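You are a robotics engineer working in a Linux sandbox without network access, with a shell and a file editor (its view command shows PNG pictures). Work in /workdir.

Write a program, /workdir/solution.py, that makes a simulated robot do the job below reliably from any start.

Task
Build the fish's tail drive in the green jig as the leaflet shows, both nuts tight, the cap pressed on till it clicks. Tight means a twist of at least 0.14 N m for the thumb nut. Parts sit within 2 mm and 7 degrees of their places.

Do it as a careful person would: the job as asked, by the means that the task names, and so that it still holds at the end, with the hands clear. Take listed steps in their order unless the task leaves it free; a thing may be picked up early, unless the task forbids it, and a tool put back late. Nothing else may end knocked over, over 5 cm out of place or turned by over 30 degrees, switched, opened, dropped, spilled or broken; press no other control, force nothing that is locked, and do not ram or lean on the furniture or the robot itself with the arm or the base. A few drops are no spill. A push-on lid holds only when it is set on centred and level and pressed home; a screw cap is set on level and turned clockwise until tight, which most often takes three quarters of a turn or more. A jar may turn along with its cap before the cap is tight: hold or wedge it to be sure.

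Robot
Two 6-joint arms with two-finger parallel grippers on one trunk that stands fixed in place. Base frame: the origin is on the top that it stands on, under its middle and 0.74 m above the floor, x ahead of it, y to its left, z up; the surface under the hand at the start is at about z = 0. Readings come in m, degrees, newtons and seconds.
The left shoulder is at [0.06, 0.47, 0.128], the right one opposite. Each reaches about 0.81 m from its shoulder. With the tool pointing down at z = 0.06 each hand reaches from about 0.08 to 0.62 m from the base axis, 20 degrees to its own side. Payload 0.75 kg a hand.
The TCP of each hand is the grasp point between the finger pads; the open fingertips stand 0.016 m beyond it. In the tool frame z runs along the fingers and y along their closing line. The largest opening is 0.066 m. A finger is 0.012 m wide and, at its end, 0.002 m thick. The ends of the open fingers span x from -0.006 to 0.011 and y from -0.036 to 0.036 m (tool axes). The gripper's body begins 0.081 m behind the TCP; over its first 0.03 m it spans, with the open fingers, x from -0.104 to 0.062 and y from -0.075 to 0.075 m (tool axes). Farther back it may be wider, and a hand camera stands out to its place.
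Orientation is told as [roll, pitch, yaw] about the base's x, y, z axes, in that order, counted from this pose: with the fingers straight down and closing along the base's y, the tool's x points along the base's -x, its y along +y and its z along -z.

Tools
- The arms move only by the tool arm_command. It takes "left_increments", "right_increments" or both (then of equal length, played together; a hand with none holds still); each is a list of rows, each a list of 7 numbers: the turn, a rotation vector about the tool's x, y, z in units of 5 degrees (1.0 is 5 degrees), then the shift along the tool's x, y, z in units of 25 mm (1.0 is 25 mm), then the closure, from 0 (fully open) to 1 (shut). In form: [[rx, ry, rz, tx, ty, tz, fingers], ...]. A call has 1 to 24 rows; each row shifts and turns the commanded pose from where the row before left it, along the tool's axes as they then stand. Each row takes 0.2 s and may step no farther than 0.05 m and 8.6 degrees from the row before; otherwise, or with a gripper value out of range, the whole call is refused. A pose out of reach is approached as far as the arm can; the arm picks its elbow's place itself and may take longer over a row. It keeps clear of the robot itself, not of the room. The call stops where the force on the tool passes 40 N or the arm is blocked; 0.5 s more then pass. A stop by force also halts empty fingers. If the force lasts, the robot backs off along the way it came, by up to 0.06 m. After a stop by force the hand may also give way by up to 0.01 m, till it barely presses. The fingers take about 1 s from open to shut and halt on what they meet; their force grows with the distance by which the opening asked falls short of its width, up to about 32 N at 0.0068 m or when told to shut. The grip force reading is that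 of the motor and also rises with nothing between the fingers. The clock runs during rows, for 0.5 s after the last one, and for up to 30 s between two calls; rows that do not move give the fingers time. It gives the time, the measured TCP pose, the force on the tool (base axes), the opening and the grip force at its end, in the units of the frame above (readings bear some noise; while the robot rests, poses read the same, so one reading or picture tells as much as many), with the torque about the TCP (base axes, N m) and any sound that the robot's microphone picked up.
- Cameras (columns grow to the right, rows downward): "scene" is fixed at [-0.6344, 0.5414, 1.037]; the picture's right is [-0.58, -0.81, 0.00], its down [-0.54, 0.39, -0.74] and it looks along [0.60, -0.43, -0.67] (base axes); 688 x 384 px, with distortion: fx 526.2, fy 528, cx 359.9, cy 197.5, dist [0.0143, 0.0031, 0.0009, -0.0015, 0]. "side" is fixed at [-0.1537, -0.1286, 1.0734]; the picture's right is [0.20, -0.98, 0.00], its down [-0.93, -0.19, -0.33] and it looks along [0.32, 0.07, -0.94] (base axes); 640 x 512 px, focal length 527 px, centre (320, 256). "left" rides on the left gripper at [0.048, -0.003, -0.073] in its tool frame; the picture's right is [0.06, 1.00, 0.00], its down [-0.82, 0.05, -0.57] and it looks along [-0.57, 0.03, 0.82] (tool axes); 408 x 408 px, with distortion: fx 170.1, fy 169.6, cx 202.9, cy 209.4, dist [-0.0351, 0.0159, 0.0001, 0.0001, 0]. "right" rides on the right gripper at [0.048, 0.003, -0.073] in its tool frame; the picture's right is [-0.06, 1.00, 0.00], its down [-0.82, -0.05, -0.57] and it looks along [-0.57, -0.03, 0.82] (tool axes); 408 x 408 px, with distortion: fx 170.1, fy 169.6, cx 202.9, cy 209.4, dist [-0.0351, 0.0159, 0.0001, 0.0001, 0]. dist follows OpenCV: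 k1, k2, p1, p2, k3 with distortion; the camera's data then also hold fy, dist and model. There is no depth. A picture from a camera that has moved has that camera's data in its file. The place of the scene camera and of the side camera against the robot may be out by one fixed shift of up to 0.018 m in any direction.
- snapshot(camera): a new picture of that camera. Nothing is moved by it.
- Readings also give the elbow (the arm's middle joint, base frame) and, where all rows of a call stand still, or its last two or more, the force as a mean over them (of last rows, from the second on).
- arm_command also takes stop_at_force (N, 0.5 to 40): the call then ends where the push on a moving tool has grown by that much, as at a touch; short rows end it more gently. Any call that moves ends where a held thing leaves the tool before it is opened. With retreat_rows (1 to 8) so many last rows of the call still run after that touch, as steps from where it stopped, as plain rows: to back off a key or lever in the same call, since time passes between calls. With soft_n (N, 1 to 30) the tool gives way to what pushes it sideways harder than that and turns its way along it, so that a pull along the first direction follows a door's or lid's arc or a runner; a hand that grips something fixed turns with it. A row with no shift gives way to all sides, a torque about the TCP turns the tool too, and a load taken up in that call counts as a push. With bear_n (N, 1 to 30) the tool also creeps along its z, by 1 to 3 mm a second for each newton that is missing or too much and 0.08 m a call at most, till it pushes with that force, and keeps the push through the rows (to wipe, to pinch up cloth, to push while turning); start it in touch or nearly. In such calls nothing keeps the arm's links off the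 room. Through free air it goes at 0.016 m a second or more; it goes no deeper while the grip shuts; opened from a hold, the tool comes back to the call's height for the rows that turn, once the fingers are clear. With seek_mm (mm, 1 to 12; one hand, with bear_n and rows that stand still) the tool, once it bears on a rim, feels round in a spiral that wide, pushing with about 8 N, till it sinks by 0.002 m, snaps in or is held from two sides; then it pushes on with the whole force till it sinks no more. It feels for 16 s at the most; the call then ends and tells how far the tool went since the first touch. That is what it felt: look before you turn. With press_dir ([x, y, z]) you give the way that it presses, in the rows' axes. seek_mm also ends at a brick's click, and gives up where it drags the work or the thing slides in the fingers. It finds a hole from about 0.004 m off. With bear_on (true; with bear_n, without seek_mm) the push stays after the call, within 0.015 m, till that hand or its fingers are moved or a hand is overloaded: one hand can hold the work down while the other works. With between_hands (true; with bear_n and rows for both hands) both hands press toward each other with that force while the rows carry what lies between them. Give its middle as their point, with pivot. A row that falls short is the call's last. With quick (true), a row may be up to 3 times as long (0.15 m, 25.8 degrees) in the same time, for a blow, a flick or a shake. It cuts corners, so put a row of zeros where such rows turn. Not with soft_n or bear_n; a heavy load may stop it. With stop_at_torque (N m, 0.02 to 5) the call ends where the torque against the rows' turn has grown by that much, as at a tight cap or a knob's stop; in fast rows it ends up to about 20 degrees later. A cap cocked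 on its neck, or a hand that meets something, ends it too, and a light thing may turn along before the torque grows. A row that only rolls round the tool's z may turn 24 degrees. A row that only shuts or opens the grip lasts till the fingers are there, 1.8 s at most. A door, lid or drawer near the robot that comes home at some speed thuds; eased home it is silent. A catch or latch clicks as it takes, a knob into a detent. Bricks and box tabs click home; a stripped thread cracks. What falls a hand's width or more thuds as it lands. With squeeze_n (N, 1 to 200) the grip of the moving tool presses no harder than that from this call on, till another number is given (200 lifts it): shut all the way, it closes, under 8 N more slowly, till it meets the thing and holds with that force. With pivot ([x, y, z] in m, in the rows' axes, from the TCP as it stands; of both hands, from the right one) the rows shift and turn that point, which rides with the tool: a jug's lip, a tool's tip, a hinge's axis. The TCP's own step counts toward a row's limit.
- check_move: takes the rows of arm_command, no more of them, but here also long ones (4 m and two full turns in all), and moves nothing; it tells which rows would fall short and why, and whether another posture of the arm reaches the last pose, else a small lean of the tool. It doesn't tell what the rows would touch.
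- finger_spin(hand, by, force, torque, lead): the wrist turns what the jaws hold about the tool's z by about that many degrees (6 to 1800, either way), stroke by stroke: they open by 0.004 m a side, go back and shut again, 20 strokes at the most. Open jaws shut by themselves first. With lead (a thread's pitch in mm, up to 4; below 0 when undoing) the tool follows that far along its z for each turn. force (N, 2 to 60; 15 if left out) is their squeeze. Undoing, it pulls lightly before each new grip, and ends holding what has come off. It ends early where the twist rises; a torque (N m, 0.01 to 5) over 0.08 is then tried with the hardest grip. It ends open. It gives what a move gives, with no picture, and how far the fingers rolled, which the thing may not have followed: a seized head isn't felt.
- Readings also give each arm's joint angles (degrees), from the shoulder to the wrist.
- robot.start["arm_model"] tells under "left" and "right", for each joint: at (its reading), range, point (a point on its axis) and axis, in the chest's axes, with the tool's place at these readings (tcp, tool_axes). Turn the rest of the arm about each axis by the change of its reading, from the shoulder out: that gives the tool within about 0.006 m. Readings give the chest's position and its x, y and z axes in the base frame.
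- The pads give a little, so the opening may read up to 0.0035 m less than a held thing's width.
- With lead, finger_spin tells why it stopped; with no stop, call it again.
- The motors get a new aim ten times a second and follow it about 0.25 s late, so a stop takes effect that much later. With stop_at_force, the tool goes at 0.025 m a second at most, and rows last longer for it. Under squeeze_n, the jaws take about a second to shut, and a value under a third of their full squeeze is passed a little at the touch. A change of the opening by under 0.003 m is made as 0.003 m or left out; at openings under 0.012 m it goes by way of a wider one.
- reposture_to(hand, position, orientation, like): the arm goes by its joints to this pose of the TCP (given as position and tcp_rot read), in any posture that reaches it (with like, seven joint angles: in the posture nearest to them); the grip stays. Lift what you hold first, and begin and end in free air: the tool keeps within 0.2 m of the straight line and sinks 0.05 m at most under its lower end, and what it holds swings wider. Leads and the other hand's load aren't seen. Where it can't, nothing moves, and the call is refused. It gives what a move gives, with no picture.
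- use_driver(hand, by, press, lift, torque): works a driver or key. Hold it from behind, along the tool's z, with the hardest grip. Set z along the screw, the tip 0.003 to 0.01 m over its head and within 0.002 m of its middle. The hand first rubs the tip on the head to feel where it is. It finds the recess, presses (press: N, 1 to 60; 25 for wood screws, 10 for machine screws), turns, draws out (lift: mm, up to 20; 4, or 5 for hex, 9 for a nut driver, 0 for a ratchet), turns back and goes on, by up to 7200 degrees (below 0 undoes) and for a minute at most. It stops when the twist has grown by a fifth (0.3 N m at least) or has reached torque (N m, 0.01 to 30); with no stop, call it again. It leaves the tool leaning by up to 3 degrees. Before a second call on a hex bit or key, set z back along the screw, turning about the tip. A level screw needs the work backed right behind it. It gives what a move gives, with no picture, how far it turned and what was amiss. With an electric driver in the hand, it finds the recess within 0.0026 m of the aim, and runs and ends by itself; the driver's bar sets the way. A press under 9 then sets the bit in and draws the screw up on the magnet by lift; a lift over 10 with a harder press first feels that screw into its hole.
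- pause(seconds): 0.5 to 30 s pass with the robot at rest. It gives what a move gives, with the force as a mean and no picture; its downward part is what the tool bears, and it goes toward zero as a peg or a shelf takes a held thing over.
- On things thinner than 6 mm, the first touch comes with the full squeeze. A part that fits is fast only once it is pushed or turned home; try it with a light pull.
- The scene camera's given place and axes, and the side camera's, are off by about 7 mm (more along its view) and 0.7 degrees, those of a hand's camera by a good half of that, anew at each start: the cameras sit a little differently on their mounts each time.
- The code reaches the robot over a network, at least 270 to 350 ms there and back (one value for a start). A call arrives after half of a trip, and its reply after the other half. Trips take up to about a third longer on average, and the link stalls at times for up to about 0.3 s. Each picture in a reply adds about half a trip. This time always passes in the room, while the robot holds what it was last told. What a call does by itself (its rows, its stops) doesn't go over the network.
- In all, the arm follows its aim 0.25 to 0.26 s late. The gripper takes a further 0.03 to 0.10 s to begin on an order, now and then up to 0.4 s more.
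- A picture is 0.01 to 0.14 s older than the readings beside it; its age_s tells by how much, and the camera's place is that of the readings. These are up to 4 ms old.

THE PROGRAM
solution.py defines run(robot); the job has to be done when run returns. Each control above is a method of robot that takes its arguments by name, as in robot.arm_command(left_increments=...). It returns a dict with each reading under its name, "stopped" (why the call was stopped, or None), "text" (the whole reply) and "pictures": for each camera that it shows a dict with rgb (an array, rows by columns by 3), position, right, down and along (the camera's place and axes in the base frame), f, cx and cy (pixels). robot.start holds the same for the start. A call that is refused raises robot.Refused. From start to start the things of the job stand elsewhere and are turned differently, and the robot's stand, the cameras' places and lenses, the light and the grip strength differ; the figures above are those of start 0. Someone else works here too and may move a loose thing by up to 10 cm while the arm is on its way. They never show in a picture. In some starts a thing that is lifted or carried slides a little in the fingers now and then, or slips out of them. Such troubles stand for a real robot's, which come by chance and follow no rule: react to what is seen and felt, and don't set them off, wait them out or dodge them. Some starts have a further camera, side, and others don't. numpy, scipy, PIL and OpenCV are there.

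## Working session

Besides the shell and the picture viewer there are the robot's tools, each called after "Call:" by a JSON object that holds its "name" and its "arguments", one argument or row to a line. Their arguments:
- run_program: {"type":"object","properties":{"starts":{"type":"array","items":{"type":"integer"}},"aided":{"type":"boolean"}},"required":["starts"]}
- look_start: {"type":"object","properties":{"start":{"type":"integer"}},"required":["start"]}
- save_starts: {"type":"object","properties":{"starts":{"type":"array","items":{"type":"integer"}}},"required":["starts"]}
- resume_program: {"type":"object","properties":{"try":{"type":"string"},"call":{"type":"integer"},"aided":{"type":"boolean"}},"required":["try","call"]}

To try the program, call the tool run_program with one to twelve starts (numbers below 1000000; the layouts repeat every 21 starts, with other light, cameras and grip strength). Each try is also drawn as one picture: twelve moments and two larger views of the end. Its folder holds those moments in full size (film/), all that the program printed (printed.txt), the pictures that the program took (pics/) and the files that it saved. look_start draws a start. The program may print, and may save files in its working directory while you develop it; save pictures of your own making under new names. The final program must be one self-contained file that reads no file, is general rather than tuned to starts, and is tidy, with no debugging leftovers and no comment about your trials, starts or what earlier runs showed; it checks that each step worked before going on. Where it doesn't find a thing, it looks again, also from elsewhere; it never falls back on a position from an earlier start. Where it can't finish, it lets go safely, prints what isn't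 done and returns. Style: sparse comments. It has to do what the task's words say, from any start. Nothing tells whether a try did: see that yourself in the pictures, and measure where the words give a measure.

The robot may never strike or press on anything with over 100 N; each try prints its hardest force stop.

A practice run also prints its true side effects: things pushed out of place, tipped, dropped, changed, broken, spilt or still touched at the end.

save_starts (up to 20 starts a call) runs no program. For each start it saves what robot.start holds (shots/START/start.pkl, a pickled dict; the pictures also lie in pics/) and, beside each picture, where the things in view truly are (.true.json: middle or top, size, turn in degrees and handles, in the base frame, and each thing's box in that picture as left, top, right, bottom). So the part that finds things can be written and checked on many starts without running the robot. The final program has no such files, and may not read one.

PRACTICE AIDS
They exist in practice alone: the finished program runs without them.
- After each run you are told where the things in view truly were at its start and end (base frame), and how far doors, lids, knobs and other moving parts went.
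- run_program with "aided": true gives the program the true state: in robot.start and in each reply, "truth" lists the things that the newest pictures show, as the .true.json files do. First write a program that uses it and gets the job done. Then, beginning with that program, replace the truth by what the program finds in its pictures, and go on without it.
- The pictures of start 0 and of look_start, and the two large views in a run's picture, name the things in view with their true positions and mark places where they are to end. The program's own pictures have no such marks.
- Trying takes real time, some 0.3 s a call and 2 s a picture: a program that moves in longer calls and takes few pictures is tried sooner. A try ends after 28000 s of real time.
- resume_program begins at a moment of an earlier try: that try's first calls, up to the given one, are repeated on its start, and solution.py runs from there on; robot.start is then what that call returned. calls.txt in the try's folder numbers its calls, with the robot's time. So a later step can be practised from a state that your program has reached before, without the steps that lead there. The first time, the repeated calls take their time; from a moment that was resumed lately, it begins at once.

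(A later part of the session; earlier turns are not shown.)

```bash
cd /workdir; cat src/a_geom.py src/b_mesh.py src/c_parts.py
```

```text
"""Builds the fish's tail drive in the green jig.

Every part is located by fitting a rendered model to pictures of the hand cameras. The same
fits calibrate the arms, and tell after each step whether the part has gone home.
"""
import copy

import cv2
import numpy as np
from scipy import sparse
from scipy.spatial.transform import Rotation

MM = 0.001
DEG = np.pi / 180
DOWN = np.diag([-1.0, 1.0, -1.0])
UP = np.array([0.0, 0.0, 1.0])


# ---------------------------------------------------------------- geometry

def turn(v):
    return cv2.Rodrigues(np.asarray(v, float))[0]


def turn_vector(R):
    return Rotation.from_matrix(R).as_rotvec()


def spin(angle):
    return turn([0, 0, angle])


def pose(R=None, p=(0, 0, 0)):
    T = np.eye(4)
    if R is not None:
        T[:3, :3] = R
    T[:3, 3] = p
    return T


def shift(x=0.0, y=0.0, z=0.0):
    return pose(None, (x, y, z))


def flat(x, y, z, yaw):
    return pose(spin(yaw), (x, y, z))


def inv(T):
    return pose(T[:3, :3].T, -T[:3, :3].T @ T[:3, 3])


def twist(v):
    return pose(turn(v[3:6]), v[:3])


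def untwist(T):
    return np.r_[T[:3, 3], turn_vector(T[:3, :3])]


def apply(T, points):
    return np.asarray(points, float) @ T[:3, :3].T + T[:3, 3]


def yaw_of(T):
    return np.arctan2(T[1, 0] - T[0, 1], T[0, 0] + T[1, 1])


def tilt_of(T):
    return np.arccos(np.clip(T[2, 2], -1, 1))


def wrap(angle, period=2 * np.pi):
    return (angle + period / 2) % period - period / 2


def norm(v):
    return float(np.linalg.norm(v))


def jacobian(function, x, step=1e-6):
    base = function(x)
    return base, np.stack([(function(x + step * e) - base) / step for e in np.eye(len(x))], -1)


# ---------------------------------------------------------------- meshes (sizes in mm)

class Mesh:
    """Quads, each with shading terms whose colours are fitted to the picture."""

    def __init__(self, paint):
        self.paint = paint
        self.faces, self.terms, self.paints = [], [], []

    def quad(self, group, corners, smooth=False):
        v = np.array(corners, float)
        n = np.cross(v[2] - v[0], v[3] - v[1])
        if norm(n) < 1e-9:
            return
        n /= norm(n)
        if smooth and abs(n[2]) < 0.95:
            terms = {(group, 'side'): 1.0, (group, 'x'): n[0], (group, 'y'): n[1]}
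        else:
            terms = {(group, *np.round(n * 1.4).astype(int).tolist()): 1.0}
        self.faces.append(v * MM)
        self.terms.append(terms)
        self.paints.append(self.paint)

    def band(self, group, lower, upper, smooth=False):
        for i in range(len(lower)):
            j = (i + 1) % len(lower)
            self.quad(group, [lower[i], lower[j], upper[j], upper[i]], smooth)

    def lid(self, group, loop):
        for i in range(1, len(loop) - 1, 2):
            self.quad(group, [loop[0], loop[i], loop[i + 1], loop[min(i + 2, len(loop) - 1)]])

    def loft(self, group, loops, smooth=False):
        for lower, upper in zip(loops, loops[1:]):
            self.band(group, lower, upper, smooth)
        self.lid(group, loops[-1])
        self.lid(group, loops[0][::-1])

    def box(self, group, x0, x1, y0, y1, z0, z1):
        (x0, x1), (y0, y1) = sorted((x0, x1)), sorted((y0, y1))
        outline = [(x0, y0), (x1, y0), (x1, y1), (x0, y1)]
        self.loft(group, [lift(outline, z0), lift(outline, z1)])

    def lathe(self, group, x, y, profile, n=16):
        self.loft(group, [lift(circle(r, n, x, y), z) for r, z in profile], True)

    def ring(self, group, outer, inner, z0, z1, smooth=True, walls=True):
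        if walls:
            self.band(group, lift(outer, z0), lift(outer, z1), smooth)
        self.band(group, lift(outer, z1), lift(inner, z1))
        self.band(group + ' bore', lift(inner, z1), lift(inner, z0), smooth)
        self.band(group, lift(inner, z0), lift(outer, z0))

    def pierced(self, group, length, width, height, holes):
        """A bar along x; each hole is (x, outline about that x)."""
        rim = [(-length / 2, -width / 2), (length / 2, -width / 2), (length / 2, width / 2), (-length / 2, width / 2)]
        self.band(group, lift(rim, 0), lift(rim, height))
        cuts = [-length / 2]
        for x, outline in holes:
            half = np.abs(outline).max() + 0.5
            cell = outline / np.abs(outline).max(1)[:, None] * [half, width / 2]
            self.ring(group, cell + [x, 0], outline + [x, 0], 0, height, len(outline) > 4, False)
            cuts += [x - half, x + half]
        cuts.append(length / 2)
        for x0, x1 in zip(cuts[::2], cuts[1::2]):
            self.quad(group, lift([(x0, -width / 2), (x1, -width / 2), (x1, width / 2), (x0, width / 2)], height))

    def finish(self):
        self.faces, self.paints = np.array(self.faces), np.array(self.paints)
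        self.keys = list(dict.fromkeys(k for terms in self.terms for k in terms))
        self.shading = np.array([[terms.get(k, 0.0) for k in self.keys] for terms in self.terms], np.float32)
        _, first, group = np.unique(self.shading, axis=0, return_index=True, return_inverse=True)
        self.alike = first[group.ravel()]
        corners = self.faces.reshape(-1, 3)
        self.low, self.high = corners.min(0), corners.max(0)
        self.points = np.unique(corners.round(4), axis=0)
        pitch = np.clip(norm(self.high - self.low) / 25, 3 * MM, 15 * MM)
        cloud = [self.points]
        for a, b, c, d in self.faces:
            u, v = (np.linspace(0, 1, int(max(norm(p - q), norm(r - s)) / pitch) + 2)[:, None]
                    for p, q, r, s in ((a, b, d, c), (a, d, b, c)))
            cloud.append(((a + u * (b - a)) * (1 - v[:, None]) + (d + u * (c - d)) * v[:, None]).reshape(-1, 3))
        cloud = np.concatenate(cloud)
        self.cloud = cloud[np.unique(np.round(cloud / pitch), axis=0, return_index=True)[1]]
        return self


def lift(outline, z):
    return np.c_[np.asarray(outline, float), np.full(len(outline), float(z))]


def circle(r, n, x=0.0, y=0.0):
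    a = np.arange(n) * 2 * np.pi / n
    r = r / np.cos(np.pi / n) ** (2 / 3)
    return np.c_[x + r * np.cos(a), y + r * np.sin(a)]


def toothed(root, tip, teeth, first=0, count=None):
    steps = np.arange(first, first + (count or teeth))[:, None] + [-0.32, -0.15, 0.15, 0.32]
    a = steps.ravel() * 2 * np.pi / teeth
    return np.tile([root, tip, tip, root], len(steps))[:, None] * np.c_[np.cos(a), np.sin(a)]


def shrunk(outline, r):
    return r * outline / np.linalg.norm(outline, axis=1)[:, None]


def finger_mesh(side):
    # height, front edge, back edge, inner face, outer face
    levels = [(-84.1, 15.4, -24.6, 10.1, 25.0), (-59.4, 19.4, -18.7, 7.55, 25.0), (-57.2, 24.4, -23.7, 7.3, 25.0),
              (-54.1, 26.7, -25.9, 7.0, 25.6), (-50.6, 27.5, -25.9, 6.63, 25.5), (-47.0, 27.3, -24.7, 6.27, 24.9),
              (-43.5, 23.4, -23.3, 5.9, 24.3), (-38.9, 19.1, -21.5, 5.44, 25.95), (15.8, 8.42, -1.57, -0.18, 1.59)]
    loops = [lift([(front, side * inner), (front, side * outer), (back, side * outer), (back, side * inner)][::side], z)
             for z, front, back, inner, outer in levels]
    m = Mesh('black')
    for i, (lower, upper) in enumerate(zip(loops, loops[1:])):
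        for k in range(4):
            m.quad('inner' if k == 3 else f'rim {i}', [lower[k], lower[(k + 1) % 4], upper[(k + 1) % 4], upper[k]])
    m.lid('tip', loops[-1])
    return m.finish()


def jig_mesh():
    m = Mesh('green')
    m.box('plate', -91.6, 91.6, -37.85, 37.85, 0.5, 10)
    for s in (-1, 1):
        m.box(f'wall {s}', s * 80.9, s * 86.65, -32.65, 32.65, 10, 15.4)
        for k in (-1, 1):
            m.box(f'wall {s}', s * 50.3, s * 80.9, k * 26.9, k * 32.65, 10, 15.4)
        m.box(f'tab {s}', s * 91.6, s * 113.7, -12.1, 12.1, 0.5, 4.6)
    m.paint = 'none'
    for s in (-1, 1):
        m.lathe(f'screw {s}', s * 103.9, 0, [(4.6, 4.6), (4.6, 7.3)])
    return m.finish()


def pin(r, z0, z1):
    return [(r, z0), (r, z1 - 0.7), (r - 0.6, z1)]


def chassis_mesh():
    m = Mesh('grey')
    m.box('plate', -80, 80, -26, 26, 0, 4)
    for k in (-1, 1):
        m.box(f'rail {k}', -29.5, 29.5, k * 26, k * 23.05, 4, 12.3)
        m.lathe(f'post {k}', k * 71, 0, [(5.5, 4), (5.5, 28.9)])
        m.lathe('stop', 47.4, k * 8.4, [(1.8, 4), (1.8, 24.5)], 12)
        m.box('side', -61.1, -55.2, k * 10.8, k * 13.2, 4, 10.5)
        m.box('side', -36.4, -30.5, k * 10.8, k * 13.2, 4, 10.5)
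        m.box('front', -30.5, -28.1, k * 4.8, k * 13.2, 4, 11)
    m.box('back', -63.5, -61.1, -13.2, 13.2, 4, 11.6)
    for x, foot, top in ((-12.5, 4, 15.6), (7.5, 10.9, 23.7), (34.5, 18.5, 28.7)):
        if foot > 4:
            m.lathe(f'boss {x}', x, 0, [(4.2, 4), (4.2, foot)])
        m.lathe(f'pin {x}', x, 0, pin(2, foot, top), 12)
    m.paint = 'steel'
    for k in (-1, 1):
        m.lathe(f'stud {k}', k * 71, 0, pin(2.8, 28.9, 46.9))
    return m.finish()


def motor_mesh():
    def along(outline, *ends):
        return [np.c_[np.full(len(outline), x), outline[:, 0], outline[:, 1] + 7.5] for x in ends]

    def can(r, half):
        a = np.arcsin(half / r) * np.linspace(-1, 1, 4)
        side = r * np.c_[np.cos(a), np.sin(a)]
        return np.r_[side, -side]

    m = Mesh('red')
    m.loft('end', along(can(9.75, 7.3), -19.1, -15.1))
    m.paint = 'steel'
    m.loft('can', along(can(9.95, 7.5), -15.1, 9.4))
    m.loft('shaft', along(circle(1, 6), 9.4, 13.5))
    m.paint = 'brass'
    m.loft('pinion', along(circle(3.08, 10), 13.5, 19))
    return m.finish()


def gear_mesh(paint, teeth, pitch, top):
    m = Mesh(paint)
    outline = toothed(pitch - 1.05, pitch + 1, teeth)
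    roots = np.stack([outline[0::4], outline[3::4]], 1).reshape(-1, 2)
    m.band('teeth', lift(outline, 0), lift(outline, 4.3))
    for k in range(0, len(outline), 4):
        m.quad('wheel', lift(outline[k:k + 4], 4.3))
    m.band('wheel', lift(roots, 4.3), lift(shrunk(roots, 4), 4.3))
    m.lid('wheel', lift(circle(pitch - 1, 16), 0)[::-1])
    m.ring('pinion', circle(5.25, 16), circle(2.15, 16), 4.3, top)
    return m.finish()


def sector_mesh():
    m = Mesh('red')
    outline, apex = -toothed(20.95, 22.85, 360 / 8.1, -4, 9), (5.5, 0)
    loop = np.r_[outline, [apex]]
    m.band('teeth', lift(loop, 0), lift(loop, 4))
    for k in range(0, len(outline), 4):
        m.quad('sector', lift(outline[k:k + 4], 4))
        m.quad('sector', lift([apex, outline[k], outline[k + 3], outline[min(k + 4, len(outline) - 1)]], 4))
    m.lathe('hub', 0, 0, [(6.33, 0), (6.33, 17.8)])
    m.box('tail', 0, 16.7, -2.95, 2.95, 0, 3.9)
    m.box('square', -3.97, 3.97, -3.97, 3.97, 17.8, 24.5)
    m.lathe('peg', 0, 0, pin(2.35, 24.5, 33.7), 12)
    return m.finish()


def bridge_mesh():
    m = Mesh('black')
    m.pierced('bar', 159.8, 23.85, 6.1, [(-71.2, circle(3.3, 16)), (34.3, circle(7.05, 16)), (71.2, circle(3.3, 16))])
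    return m.finish()


def rest_mesh():
    m = Mesh('wood')
    for k in (-1, 1):
        m.box(f'foot {k}', k * 57.3, k * 47.7, -24.8, 24.8, 0, 12)
    m.box('spine', -47.7, 47.7, -8, 8, 0, 11)
    return m.finish()


def nut_mesh():
    m = Mesh('brass')
    m.lathe('collar', 0, 0, [(8, 0), (8, 4.3)])
    m.band('knurl', lift(circle(10.55, 24), 4.3), lift(circle(10.55, 24), 15.8), True)
    m.band('top', lift(circle(10.55, 24), 15.8), lift(circle(4.1, 24), 15.8))
    m.paint = 'none'
    m.band('sink', lift(circle(4.1, 24), 15.8), lift(circle(3.25, 24), 14.9), True)
    m.band('bore', lift(circle(3.25, 24), 14.9), lift(circle(3.25, 24), 0), True)
    return m.finish()


def arm_mesh():
    m = Mesh('white')
    m.pierced('bar', 90, 16.3, 8.6, [(0, 4.05 * np.array([(1, 1), (-1, 1), (-1, -1), (1, -1.0)]))])
    for k in (-1, 1):
        m.lathe(f'peg {k}', k * 36.9, 0, pin(2.18, 8.6, 22.6), 12)
    return m.finish()


def cap_mesh():
    m = Mesh('blue')
    m.lathe('cap', 0, 0, [(7.5, 0), (7.5, 12)], 24)
    return m.finish()


def stand_mesh():
    m = Mesh('wood')
    m.box('block', -55, 55, -30, 30, 0, 12)
    m.paint = 'none'
    for k in (-1, 1):
        m.lathe('pin', k * 36.9, 0, [(1.8, 12), (1.8, 24)], 8)
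    return m.finish()


def fin_mesh():
    m = Mesh('orange')
    m.box('bar', -45, 45, -6, 6, 16, 24)
    for k in (-1, 1):
        m.lathe(f'socket {k}', k * 36.9, 0, [(4.5, 0), (4.5, 16)])
    outline = [(0, 24), (42, 24), (100, 165), (45, 135), (-10, 112), (-55, 122), (-100, 135), (-42, 24)]
    m.loft('sail', [np.array([(x, y, z) for x, z in outline]) for y in (1, -1)])
    return m.finish()


def leaflet_mesh():
    m = Mesh('white')
    m.loft('card', [np.array([(x, -96, 0), (x, 96, 0), (x, 1, 265), (x, -1, 265)]) for x in (-210, 210)])
    return m.finish()


FINGERS = [finger_mesh(1), finger_mesh(-1)]
MESH = dict(jig=jig_mesh(), chassis=chassis_mesh(), motor=motor_mesh(), crown=gear_mesh('white', 28, 13.05, 15.9),
            middle=gear_mesh('blue', 32, 15, 15.1), sector=sector_mesh(), bridge=bridge_mesh(), rest=rest_mesh(),
            nut=nut_mesh(), arm=arm_mesh(), cap=cap_mesh(), stand=stand_mesh(), fin=fin_mesh(), leaflet=leaflet_mesh())
```

```bash
cd /workdir; cat src/d_fit.py src/e_search.py
```

```text
# ---------------------------------------------------------------- rendering and model fitting

class View:
    """An undistorted picture."""

    def __init__(self, picture, blur=0.7):
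        self.f, self.cx, self.cy = (float(picture[k]) for k in ('f', 'cx', 'cy'))
        rgb = np.asarray(picture['rgb'])[:, :, :3].astype(np.float32)
        self.h, self.w = rgb.shape[:2]
        ideal = np.array([[self.f, 0, self.cx], [0, self.f, self.cy], [0, 0, 1]])
        real = ideal.copy()
        real[1, 1] = picture.get('fy', self.f)
        maps = cv2.initUndistortRectifyMap(real, np.asarray(picture.get('dist', np.zeros(5)), float), None,
                                           ideal, (self.w, self.h), cv2.CV_32FC1)
        self.rgb = cv2.remap(rgb, *maps, cv2.INTER_CUBIC, borderMode=cv2.BORDER_REPLICATE)
        axes = np.array([picture['right'], picture['down'], picture['along']], float).T
        u, _, vt = np.linalg.svd(axes)
        self.given = pose(u @ vt, picture['position'])
        self.blur, self.maps = blur, {}

    def project(self, points):
        points = np.asarray(points, float)
        return points[..., :2] / np.maximum(points[..., 2:], 1e-3) * self.f + [self.cx, self.cy]

    def ray(self, u, v):
        return np.array([(u - self.cx) / self.f, (v - self.cy) / self.f, 1.0])

    def window(self, points, margin):
        points = points[points[:, 2] > 0.01]
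        if not len(points):
            return None
        uv = self.project(points)
        x0, y0 = np.maximum(np.floor(uv.min(0) - margin), 0).astype(int)
        x1, y1 = np.minimum(np.ceil(uv.max(0) + margin), [self.w, self.h]).astype(int)
        return (x0, y0, x1 - x0, y1 - y0) if min(x1 - x0, y1 - y0) > 4 else None


def spread(counts):
    owner = np.repeat(np.arange(len(counts)), counts)
    return owner, np.arange(len(owner)) - np.repeat(np.cumsum(counts) - counts, counts)


def raster(view, quads, window, fine):
    """Index of the nearest quad (0 for none, else index + 1) and inverse depth, at `fine` samples a pixel."""
    w, h = int(window[2] * fine), int(window[3] * fine)
    step = 1 / (fine * view.f)
    x0 = (window[0] - 0.5 - view.cx) / view.f + step / 2
    y0 = (window[1] - 0.5 - view.cy) / view.f + step / 2
    normal = np.cross(quads[:, 2] - quads[:, 0], quads[:, 3] - quads[:, 1])
    offset = (normal * quads[:, 0]).sum(1)
    shown = np.flatnonzero((offset < -1e-13) & (quads[:, :, 2].max(1) > 0.005))
    q, plane = quads[shown], normal[shown] / offset[shown, None]
    rows = (q[:, :, 1] / np.maximum(q[:, :, 2], 1e-6) - y0) / step
    behind = q[:, :, 2].min(1) < 0.001
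    top = np.where(behind, 0, np.ceil(rows.min(1)).clip(0, h)).astype(int)
    end = np.where(behind, h, (np.floor(rows.max(1)) + 1).clip(0, h)).astype(int)
    face, row = spread(np.maximum(end - top, 0))
    row += top[face]
    y = y0 + row * step
    edges = np.cross(np.roll(q, -1, 1), q)[face]
    a, rest = edges[:, :, 0], edges[:, :, 1] * y[:, None] + edges[:, :, 2]
    a = np.where(np.abs(a) < 1e-20, 1e-20, a)
    bound = np.where(np.abs(edges).sum(2) > 0, (-rest / a - x0) / step, -1.0)
    left = np.ceil(np.where(a > 0, bound, -1).max(1)).clip(0, w).astype(int)
    right = (np.floor(np.where(a < 0, bound, w).min(1)) + 1).clip(0, w).astype(int)
    counts = np.maximum(right - left, 0)
    run = np.arange(counts.sum()) - np.repeat(np.cumsum(counts) - counts, counts)
    near = plane[face, 0] * (x0 + left * step) + plane[face, 1] * y + plane[face, 2]
    start = (np.clip(near * 2 ** 24, 0, 2 ** 40).astype(np.int64) << 14) + shown[face] + 1
    slope = np.clip(plane[face, 0] * step * 2 ** 24, -2 ** 30, 2 ** 30).astype(np.int64) << 14
    buffer = np.zeros(w * h, np.int64)
    np.maximum.at(buffer, np.repeat(row * w + left, counts) + run,
                  np.repeat(start, counts) + np.repeat(slope, counts) * run)
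    buffer = buffer.reshape(h, w)
    return (buffer & 0x3FFF).astype(np.int32), (buffer >> 14).astype(np.float32) / 2 ** 24


def smooth(image, sigma):
    if sigma < 0.2:
        return image
    return cv2.GaussianBlur(image, (0, 0), sigma, borderType=cv2.BORDER_REPLICATE).reshape(image.shape)


class Match:
    """Compares the edges of rendered bodies, each a (mesh, pose in the camera), with a picture."""

    def __init__(self, view, bodies, window, scale=1, fine=3):
        self.view, self.bodies, self.scale, self.fine = view, bodies, scale, fine
        x0, y0 = window[:2]
        self.w, self.h = w, h = max(window[2] // scale, 1), max(window[3] // scale, 1)
        self.window = (x0, y0, w * scale, h * scale)
        quads = np.concatenate([apply(T, mesh.faces) for mesh, T in bodies])
        index, self.nearness = raster(view, quads, self.window, fine / scale + 1e-9)
        starts = np.cumsum([1] + [len(mesh.faces) for mesh, _ in bodies])
        self.alike = np.concatenate([[0]] + [mesh.alike + k for (mesh, _), k in zip(bodies, starts)]).astype(np.int32)
        self.index = self.alike[index]
        self.owner = np.r_[-1, np.repeat(np.arange(len(bodies)), [len(mesh.faces) for mesh, _ in bodies])]
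        self.shading = sparse.block_diag([np.zeros((1, 1))] + [m.shading for m, _ in bodies], 'csr', np.float32)
        self.picture = cv2.resize(view.rgb[y0:y0 + h * scale, x0:x0 + w * scale], (w, h),
                                  interpolation=cv2.INTER_AREA)
        self.sigma = np.hypot(view.blur / scale, 0.5)
        self.edges = self.find_edges()
        marks = np.zeros(h * w, np.uint8)
        for edge in self.edges:
            marks[edge[0]] = 1
        self.used = np.flatnonzero(cv2.dilate(marks.reshape(h, w), np.ones((5, 5), np.uint8)))
        self.solve_colours()

    def find_edges(self):
        found = []
        for axis, (dy, dx) in enumerate(((0, 1), (1, 0))):
            rows, cols = self.index.shape
            y, x = np.nonzero(self.index[:rows - dy, :cols - dx] != self.index[dy:, dx:])
            a, b = self.index[y, x], self.index[y + dy, x + dx]
            na, nb = self.nearness[y, x], self.nearness[y + dy, x + dx]
            owner = self.owner[np.where(na > nb, a, b)]
            u = (x + 0.5 + dx / 2) * self.scale / self.fine + self.window[0] - 0.5
            v = (y + 0.5 + dy / 2) * self.scale / self.fine + self.window[1] - 0.5
            cell = y // self.fine * self.w + x // self.fine
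            across = (x + dx) // self.fine + (y + dy) // self.fine * self.w
            found.append((cell, across, a, b, owner, (u - self.view.cx) / self.view.f,
                          (v - self.view.cy) / self.view.f, np.maximum(na, nb), axis))
        return found

    def band_pass(self, image, sigma):
        low = smooth(image, sigma)
        return (low - smooth(low, 1.6)).reshape(self.w * self.h, -1)[self.used]

    def coverage(self):
        n = self.fine
        by_pixel = self.index.reshape(self.h, n, self.w, n).transpose(0, 2, 1, 3).ravel()
        return sparse.csr_matrix((np.full(len(by_pixel), 1 / n ** 2, np.float32), by_pixel,
                                  np.arange(0, len(by_pixel) + 1, n * n)), (self.w * self.h, len(self.owner)))

    def solve_colours(self):
        self.seen = self.band_pass(self.picture, 0.5)
        self.colours = np.zeros((len(self.owner), 3), np.float32)
        self.error, self.weight, self.noise = self.seen, np.ones(len(self.used), np.float32), 1.0
        self.cover = self.coverage()
        terms = (self.cover @ self.shading).tocsc()
        present = np.flatnonzero(np.diff(terms.indptr))
        if not len(present) or len(self.used) < 20:
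            return
        basis = self.band_pass(terms[:, present].toarray(order='C').reshape(self.h, self.w, -1), self.sigma)
        for _ in range(3):
            weighted = basis.T * self.weight
            solution = np.linalg.solve(weighted @ basis + 0.01 * np.eye(len(present)), weighted @ self.seen)
            self.error = self.seen - basis @ solution.astype(np.float32)
            power = (self.error ** 2).mean(1)
            self.noise = max(float(np.sqrt(np.median(power))) * 1.3, 0.15)
            local = np.zeros(self.h * self.w, np.float32)
            local[self.used] = power
            local = smooth(local.reshape(self.h, self.w), 1.2).ravel()[self.used]
            self.weight = 1 / (1 + local / (2 * self.noise) ** 2)
        self.colours = (self.shading[:, present] @ solution).astype(np.float32)

    def slopes(self, body):
        """Change of the band-passed rendering with a twist of that body in the camera frame."""
        total = np.zeros((self.h * self.w, 18), np.float32)
        for cell, across, a, b, owner, x, y, near, axis in self.edges:
            k = np.flatnonzero(owner == body)
            x, y, near, zero = x[k], y[k], near[k], np.zeros(len(k))
            flow = ([near, zero, -x * near, -x * y, 1 + x * x, -y] if axis == 0 else
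                    [zero, near, -y * near, -1 - y * y, x * y, x])
            jump = (self.colours[a[k]] - self.colours[b[k]]) * (self.view.f / self.scale / self.fine / 2)
            change = (jump[:, :, None] * np.stack(flow, 1)[:, None, :]).reshape(-1, 18).astype(np.float32)
            both = sparse.csc_matrix((np.ones(2 * len(k), np.float32), np.c_[cell[k], across[k]].ravel(),
                                      np.arange(0, 2 * len(k) + 1, 2)), (self.h * self.w, len(k)))
            total += both @ change
        return self.band_pass(total.reshape(self.h, self.w, 18), self.sigma).reshape(-1, 6)

    def mask(self, body):
        return (self.cover @ (self.owner == body).astype(np.float32)).reshape(self.h, self.w)

    def gain(self):
        """Edge energy that the rendering explains."""
        return float((self.seen ** 2).sum() - (self.error ** 2).sum())

    def share(self, body):
        """Part of the edge energy along that body's edges that the rendering explains."""
        near = np.zeros(self.h * self.w, np.float32)
        for edge in self.edges:
            near[edge[0][edge[4] == body]] = 1
        near = cv2.dilate(near.reshape(self.h, self.w), np.ones((3, 3), np.uint8)).ravel()[self.used]
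        return float(1 - (near @ (self.error ** 2).sum(1) + 1) / (near @ (self.seen ** 2).sum(1) + 1))


class Shot:
    """A view, the meshes in it, and their poses in the camera as a function of the unknowns."""

    def __init__(self, view, meshes, poses, framed=(0,), limit=None):
        self.view, self.meshes, self.poses, self.framed, self.limit = view, meshes, poses, framed, limit

    def match(self, x, scale=1, window=None):
        placed = self.poses(x)
        window = window or self.frame(x, scale)
        if window is None:
            return None
        fine = 4 if window[2] * window[3] < 12000 * scale ** 2 else 3
        return Match(self.view, list(zip(self.meshes, placed)), window, scale, fine)

    def frame(self, x, scale=1):
        placed = self.poses(x)
        points = np.concatenate([apply(placed[i], self.meshes[i].points) for i in self.framed])
        window = self.view.window(points, 5 * scale + 2)
        if window and self.limit:
            x0, y0 = np.maximum(window[:2], self.limit[:2])
            x1, y1 = np.minimum(np.add(window[:2], window[2:]), np.add(self.limit[:2], self.limit[2:]))
            window = (x0, y0, x1 - x0, y1 - y0) if min(x1 - x0, y1 - y0) > 4 else None
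        return window

    def equations(self, x, scale):
        self.last = match = self.match(x, scale)
        if match is None or len(match.used) < 20:
            return 0.0, 0.0
        placed = self.poses(x)
        moved = [self.poses(x + 1e-6 * e) for e in np.eye(len(x))]
        J = np.zeros((3 * len(match.used), len(x)), np.float32)
        for body, T in enumerate(placed):
            D = np.array([m[body] @ inv(T) - np.eye(4) for m in moved]) / 1e-6
            chain = np.stack([D[:, 0, 3], D[:, 1, 3], D[:, 2, 3], D[:, 2, 1], D[:, 0, 2], D[:, 1, 0]])
            if np.abs(chain).max() > 1e-4:
                J += match.slopes(body) @ chain.astype(np.float32)
        # Neighbouring pixels and the three colours are far from independent.
        weighted = J.T * (np.repeat(match.weight, 3) / (match.noise ** 2 * 40))
        return (weighted @ J).astype(float), (weighted @ match.error.ravel()).astype(float)


def fit(shots, sigma, start=None, scales=(2, 1), rounds=8):
    """Gauss-Newton for unknowns with a prior of zero and the given spread; gives them and their information."""
    sigma = np.asarray(sigma, float)
    prior = np.diag(sigma ** -2.0) if sigma.ndim == 1 else np.linalg.inv(sigma)
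    x = np.zeros(len(sigma)) if start is None else np.array(start, float)
    H = np.zeros_like(prior)
    for scale in scales:
        for _ in range(rounds):
            parts = [shot.equations(x, scale) for shot in shots]
            H = sum(p[0] for p in parts) + np.zeros_like(prior)
            step = np.linalg.solve(H + prior, sum(p[1] for p in parts) - prior @ x)
            x = x + 1.2 * step
            if step @ (H + prior) @ step < (0.5 if scale == scales[-1] else 3.0):
                break
    return x, H


# ---------------------------------------------------------------- search by colour

# Limits of warmth, greenness and lightness against the table; each rises over its first and falls over its last pair.
PAINTS = {
    'green': ((-0.3, -0.2, 0.25, 0.4), (0.08, 0.2, 8, 9), (-9, -8, 8, 9)),
    'grey': ((0.04, 0.1, 0.26, 0.36), (-0.14, -0.1, 0.02, 0.05), (-2.0, -1.6, -0.15, 0.0)),
    'black': ((-0.2, -0.1, 0.3, 0.45), (-0.15, -0.1, 0.06, 0.1), (-9, -8, -0.75, -0.4)),
    'white': ((0.1, 0.2, 0.4, 0.5), (-0.08, -0.05, 0.06, 0.09), (-0.9, -0.45, 8, 9)),
    'steel': ((0.02, 0.08, 0.35, 0.5), (-0.14, -0.1, 0.04, 0.08), (-1.6, -1.2, 8, 9)),
    'red': ((0.2, 0.45, 8, 9), (-9, -8, -0.22, -0.1), (-9, -8, 8, 9)),
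    'blue': ((-9, -8, -0.35, -0.12), (-9, -8, 0.03, 0.08), (-9, -8, 8, 9)),
    'brass': ((0.25, 0.55, 8, 9), (0.06, 0.14, 8, 9), (-9, -8, 8, 9)),
    'wood': ((0.3, 0.5, 1.0, 1.25), (-0.07, -0.02, 0.09, 0.14), (-9, -8, 8, 9)),
    'orange': ((0.65, 0.95, 8, 9), (-0.3, -0.22, 8, 9), (-9, -8, 8, 9)),
}
GLOSSY = ('steel', 'brass', 'orange')


def tones(rgb):
    r, g, b = np.moveaxis(np.log(np.maximum(rgb, 0) + 8), -1, 0)
    return np.stack([r - b, g - (r + b) / 2, g], -1)


def table_tone(views):
    """The commonest pale tone on the working area."""
    samples = []
    for view in views:
        v, u = np.mgrid[4:view.h:4, 4:view.w:4].reshape(2, -1)
        rays = np.c_[(u - view.cx) / view.f, (v - view.cy) / view.f, np.ones(len(u))] @ view.pose[:3, :3].T
        spot = view.pose[:3, 3] - rays * view.pose[2, 3] / np.minimum(rays[:, 2:], -1e-3)
        tone = tones(smooth(view.rgb, 1.5)[v, u])
        samples.append(tone[(np.abs(spot[:, 0] - 0.18) < 0.18) & (np.abs(spot[:, 1]) < 0.42)
                            & (tone[:, 2] > 4.1) & (tone[:, 0] < 0.12) & (np.abs(tone[:, 1] - 0.03) < 0.08)])
    samples = np.concatenate(samples)
    middle = np.median(samples, 0)
    for _ in range(3):
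        middle = np.median(samples[np.abs(samples[:, 0] - middle[0]) < 0.04], 0)
    return middle


def paint_map(view, paint):
    if paint not in view.maps:
        tone = tones(smooth(view.rgb, 0.6)) - view.table
        found = np.prod([np.interp(tone[..., i], limits, (0, 1, 1, 0)) for i, limits in enumerate(PAINTS[paint])], 0)
        if paint in GLOSSY:
            found = np.maximum(found, (view.rgb[..., 0] > 238) & (tone[..., 2] > 0.2))
        view.maps[paint] = found.astype(np.float32)
    return view.maps[paint]


class Plan:
    """A view turned to look straight down, so that a level at the given height is true to scale."""

    def __init__(self, view, centre, height, reach, step):
        self.step, self.height, self.size = step, height, int(2 * reach / step) + 1
        self.corner = np.array([centre[0] - reach, centre[1] + reach])
        eye = view.pose[:3, 3]
        self.camera = inv(pose(np.diag([1.0, -1.0, -1.0]), eye))
        self.f = (eye[2] - height) / step
        self.cx, self.cy = (eye[0] - self.corner[0]) / step, (self.corner[1] - eye[1]) / step
        v, u = np.mgrid[:self.size, :self.size]
        local = apply(inv(view.pose), self.place(u, v))
        self.lookup = np.where(local[..., 2:] > 0.01, view.project(local), -9).clip(-9, 9999).astype(np.float32)
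        self.view, self.maps = view, {}
        self.valid = self.warp(view.free)

    def place(self, u, v):
        return np.stack([self.corner[0] + u * self.step, self.corner[1] - v * self.step, 0 * u + self.height], -1)

    def warp(self, image):
        return cv2.remap(image, self.lookup, None, cv2.INTER_LINEAR)

    def paint(self, paint):
        if paint not in self.maps:
            self.maps[paint] = self.warp(paint_map(self.view, paint) * self.view.free)
        return self.maps[paint]

    def score(self, mesh, T, reach):
        """Best likeness of the mesh's coloured outline when slid by up to reach, and the pose there."""
        local = apply(self.camera @ T, mesh.points)
        uv = local[:, :2] / np.maximum(local[:, 2:], 0.02) * self.f + [self.cx, self.cy]
        n = int(reach / self.step) + 1
        (x0, y0), (x1, y1) = np.maximum(uv.min(0) - 4, n).astype(int), np.minimum(uv.max(0) + 5, self.size - n).astype(int)
        if min(x1 - x0, y1 - y0) < 4:
            return -1.0, T
        index, _ = raster(self, apply(self.camera @ T, mesh.faces), (x0, y0, x1 - x0, y1 - y0), 1)
        cut = np.s_[y0 - n:y1 + n, x0 - n:x1 + n]
        total = weights = 0
        for paint in np.unique(mesh.paints):
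            inside = np.r_[False, mesh.paints == paint][index].astype(np.float32)
            if paint not in PAINTS or inside.sum() < 3:
                continue
            around = cv2.dilate(inside, np.ones((7, 7), np.uint8)) - inside
            (a, seen_a), (b, seen_b) = ([cv2.matchTemplate(image[cut], mask, cv2.TM_CCORR) / (mask.sum() + 1e-3)
                                         for image in (self.paint(paint), self.valid)] for mask in (inside, around))
            weight = inside.sum() ** 0.25
            total = total + weight * (a / np.maximum(seen_a, 0.7) - b / np.maximum(seen_b, 0.3))
            weights += weight
        if not weights:
            return -1.0, T
        _, best, _, (u, v) = cv2.minMaxLoc(total / weights)
        return best, shift((u - n) * self.step, (n - v) * self.step) @ T


def search(view, mesh, guess, reach, sweep):
    """Slides the mesh within reach and turns it within the sweep; gives (score, pose) of its best few places."""
    size = norm(mesh.high[:2] - mesh.low[:2])
    step = max(size / 70, 0.6 * norm(view.pose[:3, 3] - guess[:3, 3]) / view.f)
    points = apply(guess, mesh.points)
    height = np.median(points[:, 2]) if size < 0.06 else points[:, 2].min() + 0.005
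    eye = view.pose[:3, 3]
    shadow = eye + (points - eye) * (eye[2] - height) / np.maximum(eye[2] - points[:, 2:], 0.03)
    span = min(np.linalg.norm(shadow[:, :2] - guess[:2, 3], axis=1).max() * 1.3, 0.35)
    plan = Plan(view, guess[:2, 3], height, span + 2 * reach + 8 * step, step)
    count = int(np.ceil(sweep / (12 * DEG)))
    turns = (np.arange(count) - (count - 1) / 2) * sweep / count if count else [0.0]
    tried = sorted((plan.score(mesh, guess @ flat(0, 0, 0, a), reach) for a in turns), key=lambda t: -t[0])
    found = []
    for score, T in tried:
        if len(found) < 2 and all(abs(wrap(yaw_of(T) - yaw_of(other))) > 40 * DEG for _, other in found):
            for angle in (6 * DEG, 3 * DEG, 1.5 * DEG) if count else (0.0,):
                score, T = max((plan.score(mesh, T @ flat(0, 0, 0, a), 4 * step) for a in {0.0, angle, -angle}),
                               key=lambda t: t[0])
            found.append((score, T))
    return sorted(found, key=lambda t: -t[0])


def painted(view, meshes):
    """The view reduced to the meshes' paints; fits to it converge from far off."""
    plain = copy.copy(view)
    plain.rgb = np.zeros_like(view.rgb)
    for i, paint in enumerate(sorted({p for mesh in meshes for p in mesh.paints.tolist()} & set(PAINTS))):
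        plain.rgb[..., i % 3] += 100 * paint_map(view, paint) * view.free
    return plain
```

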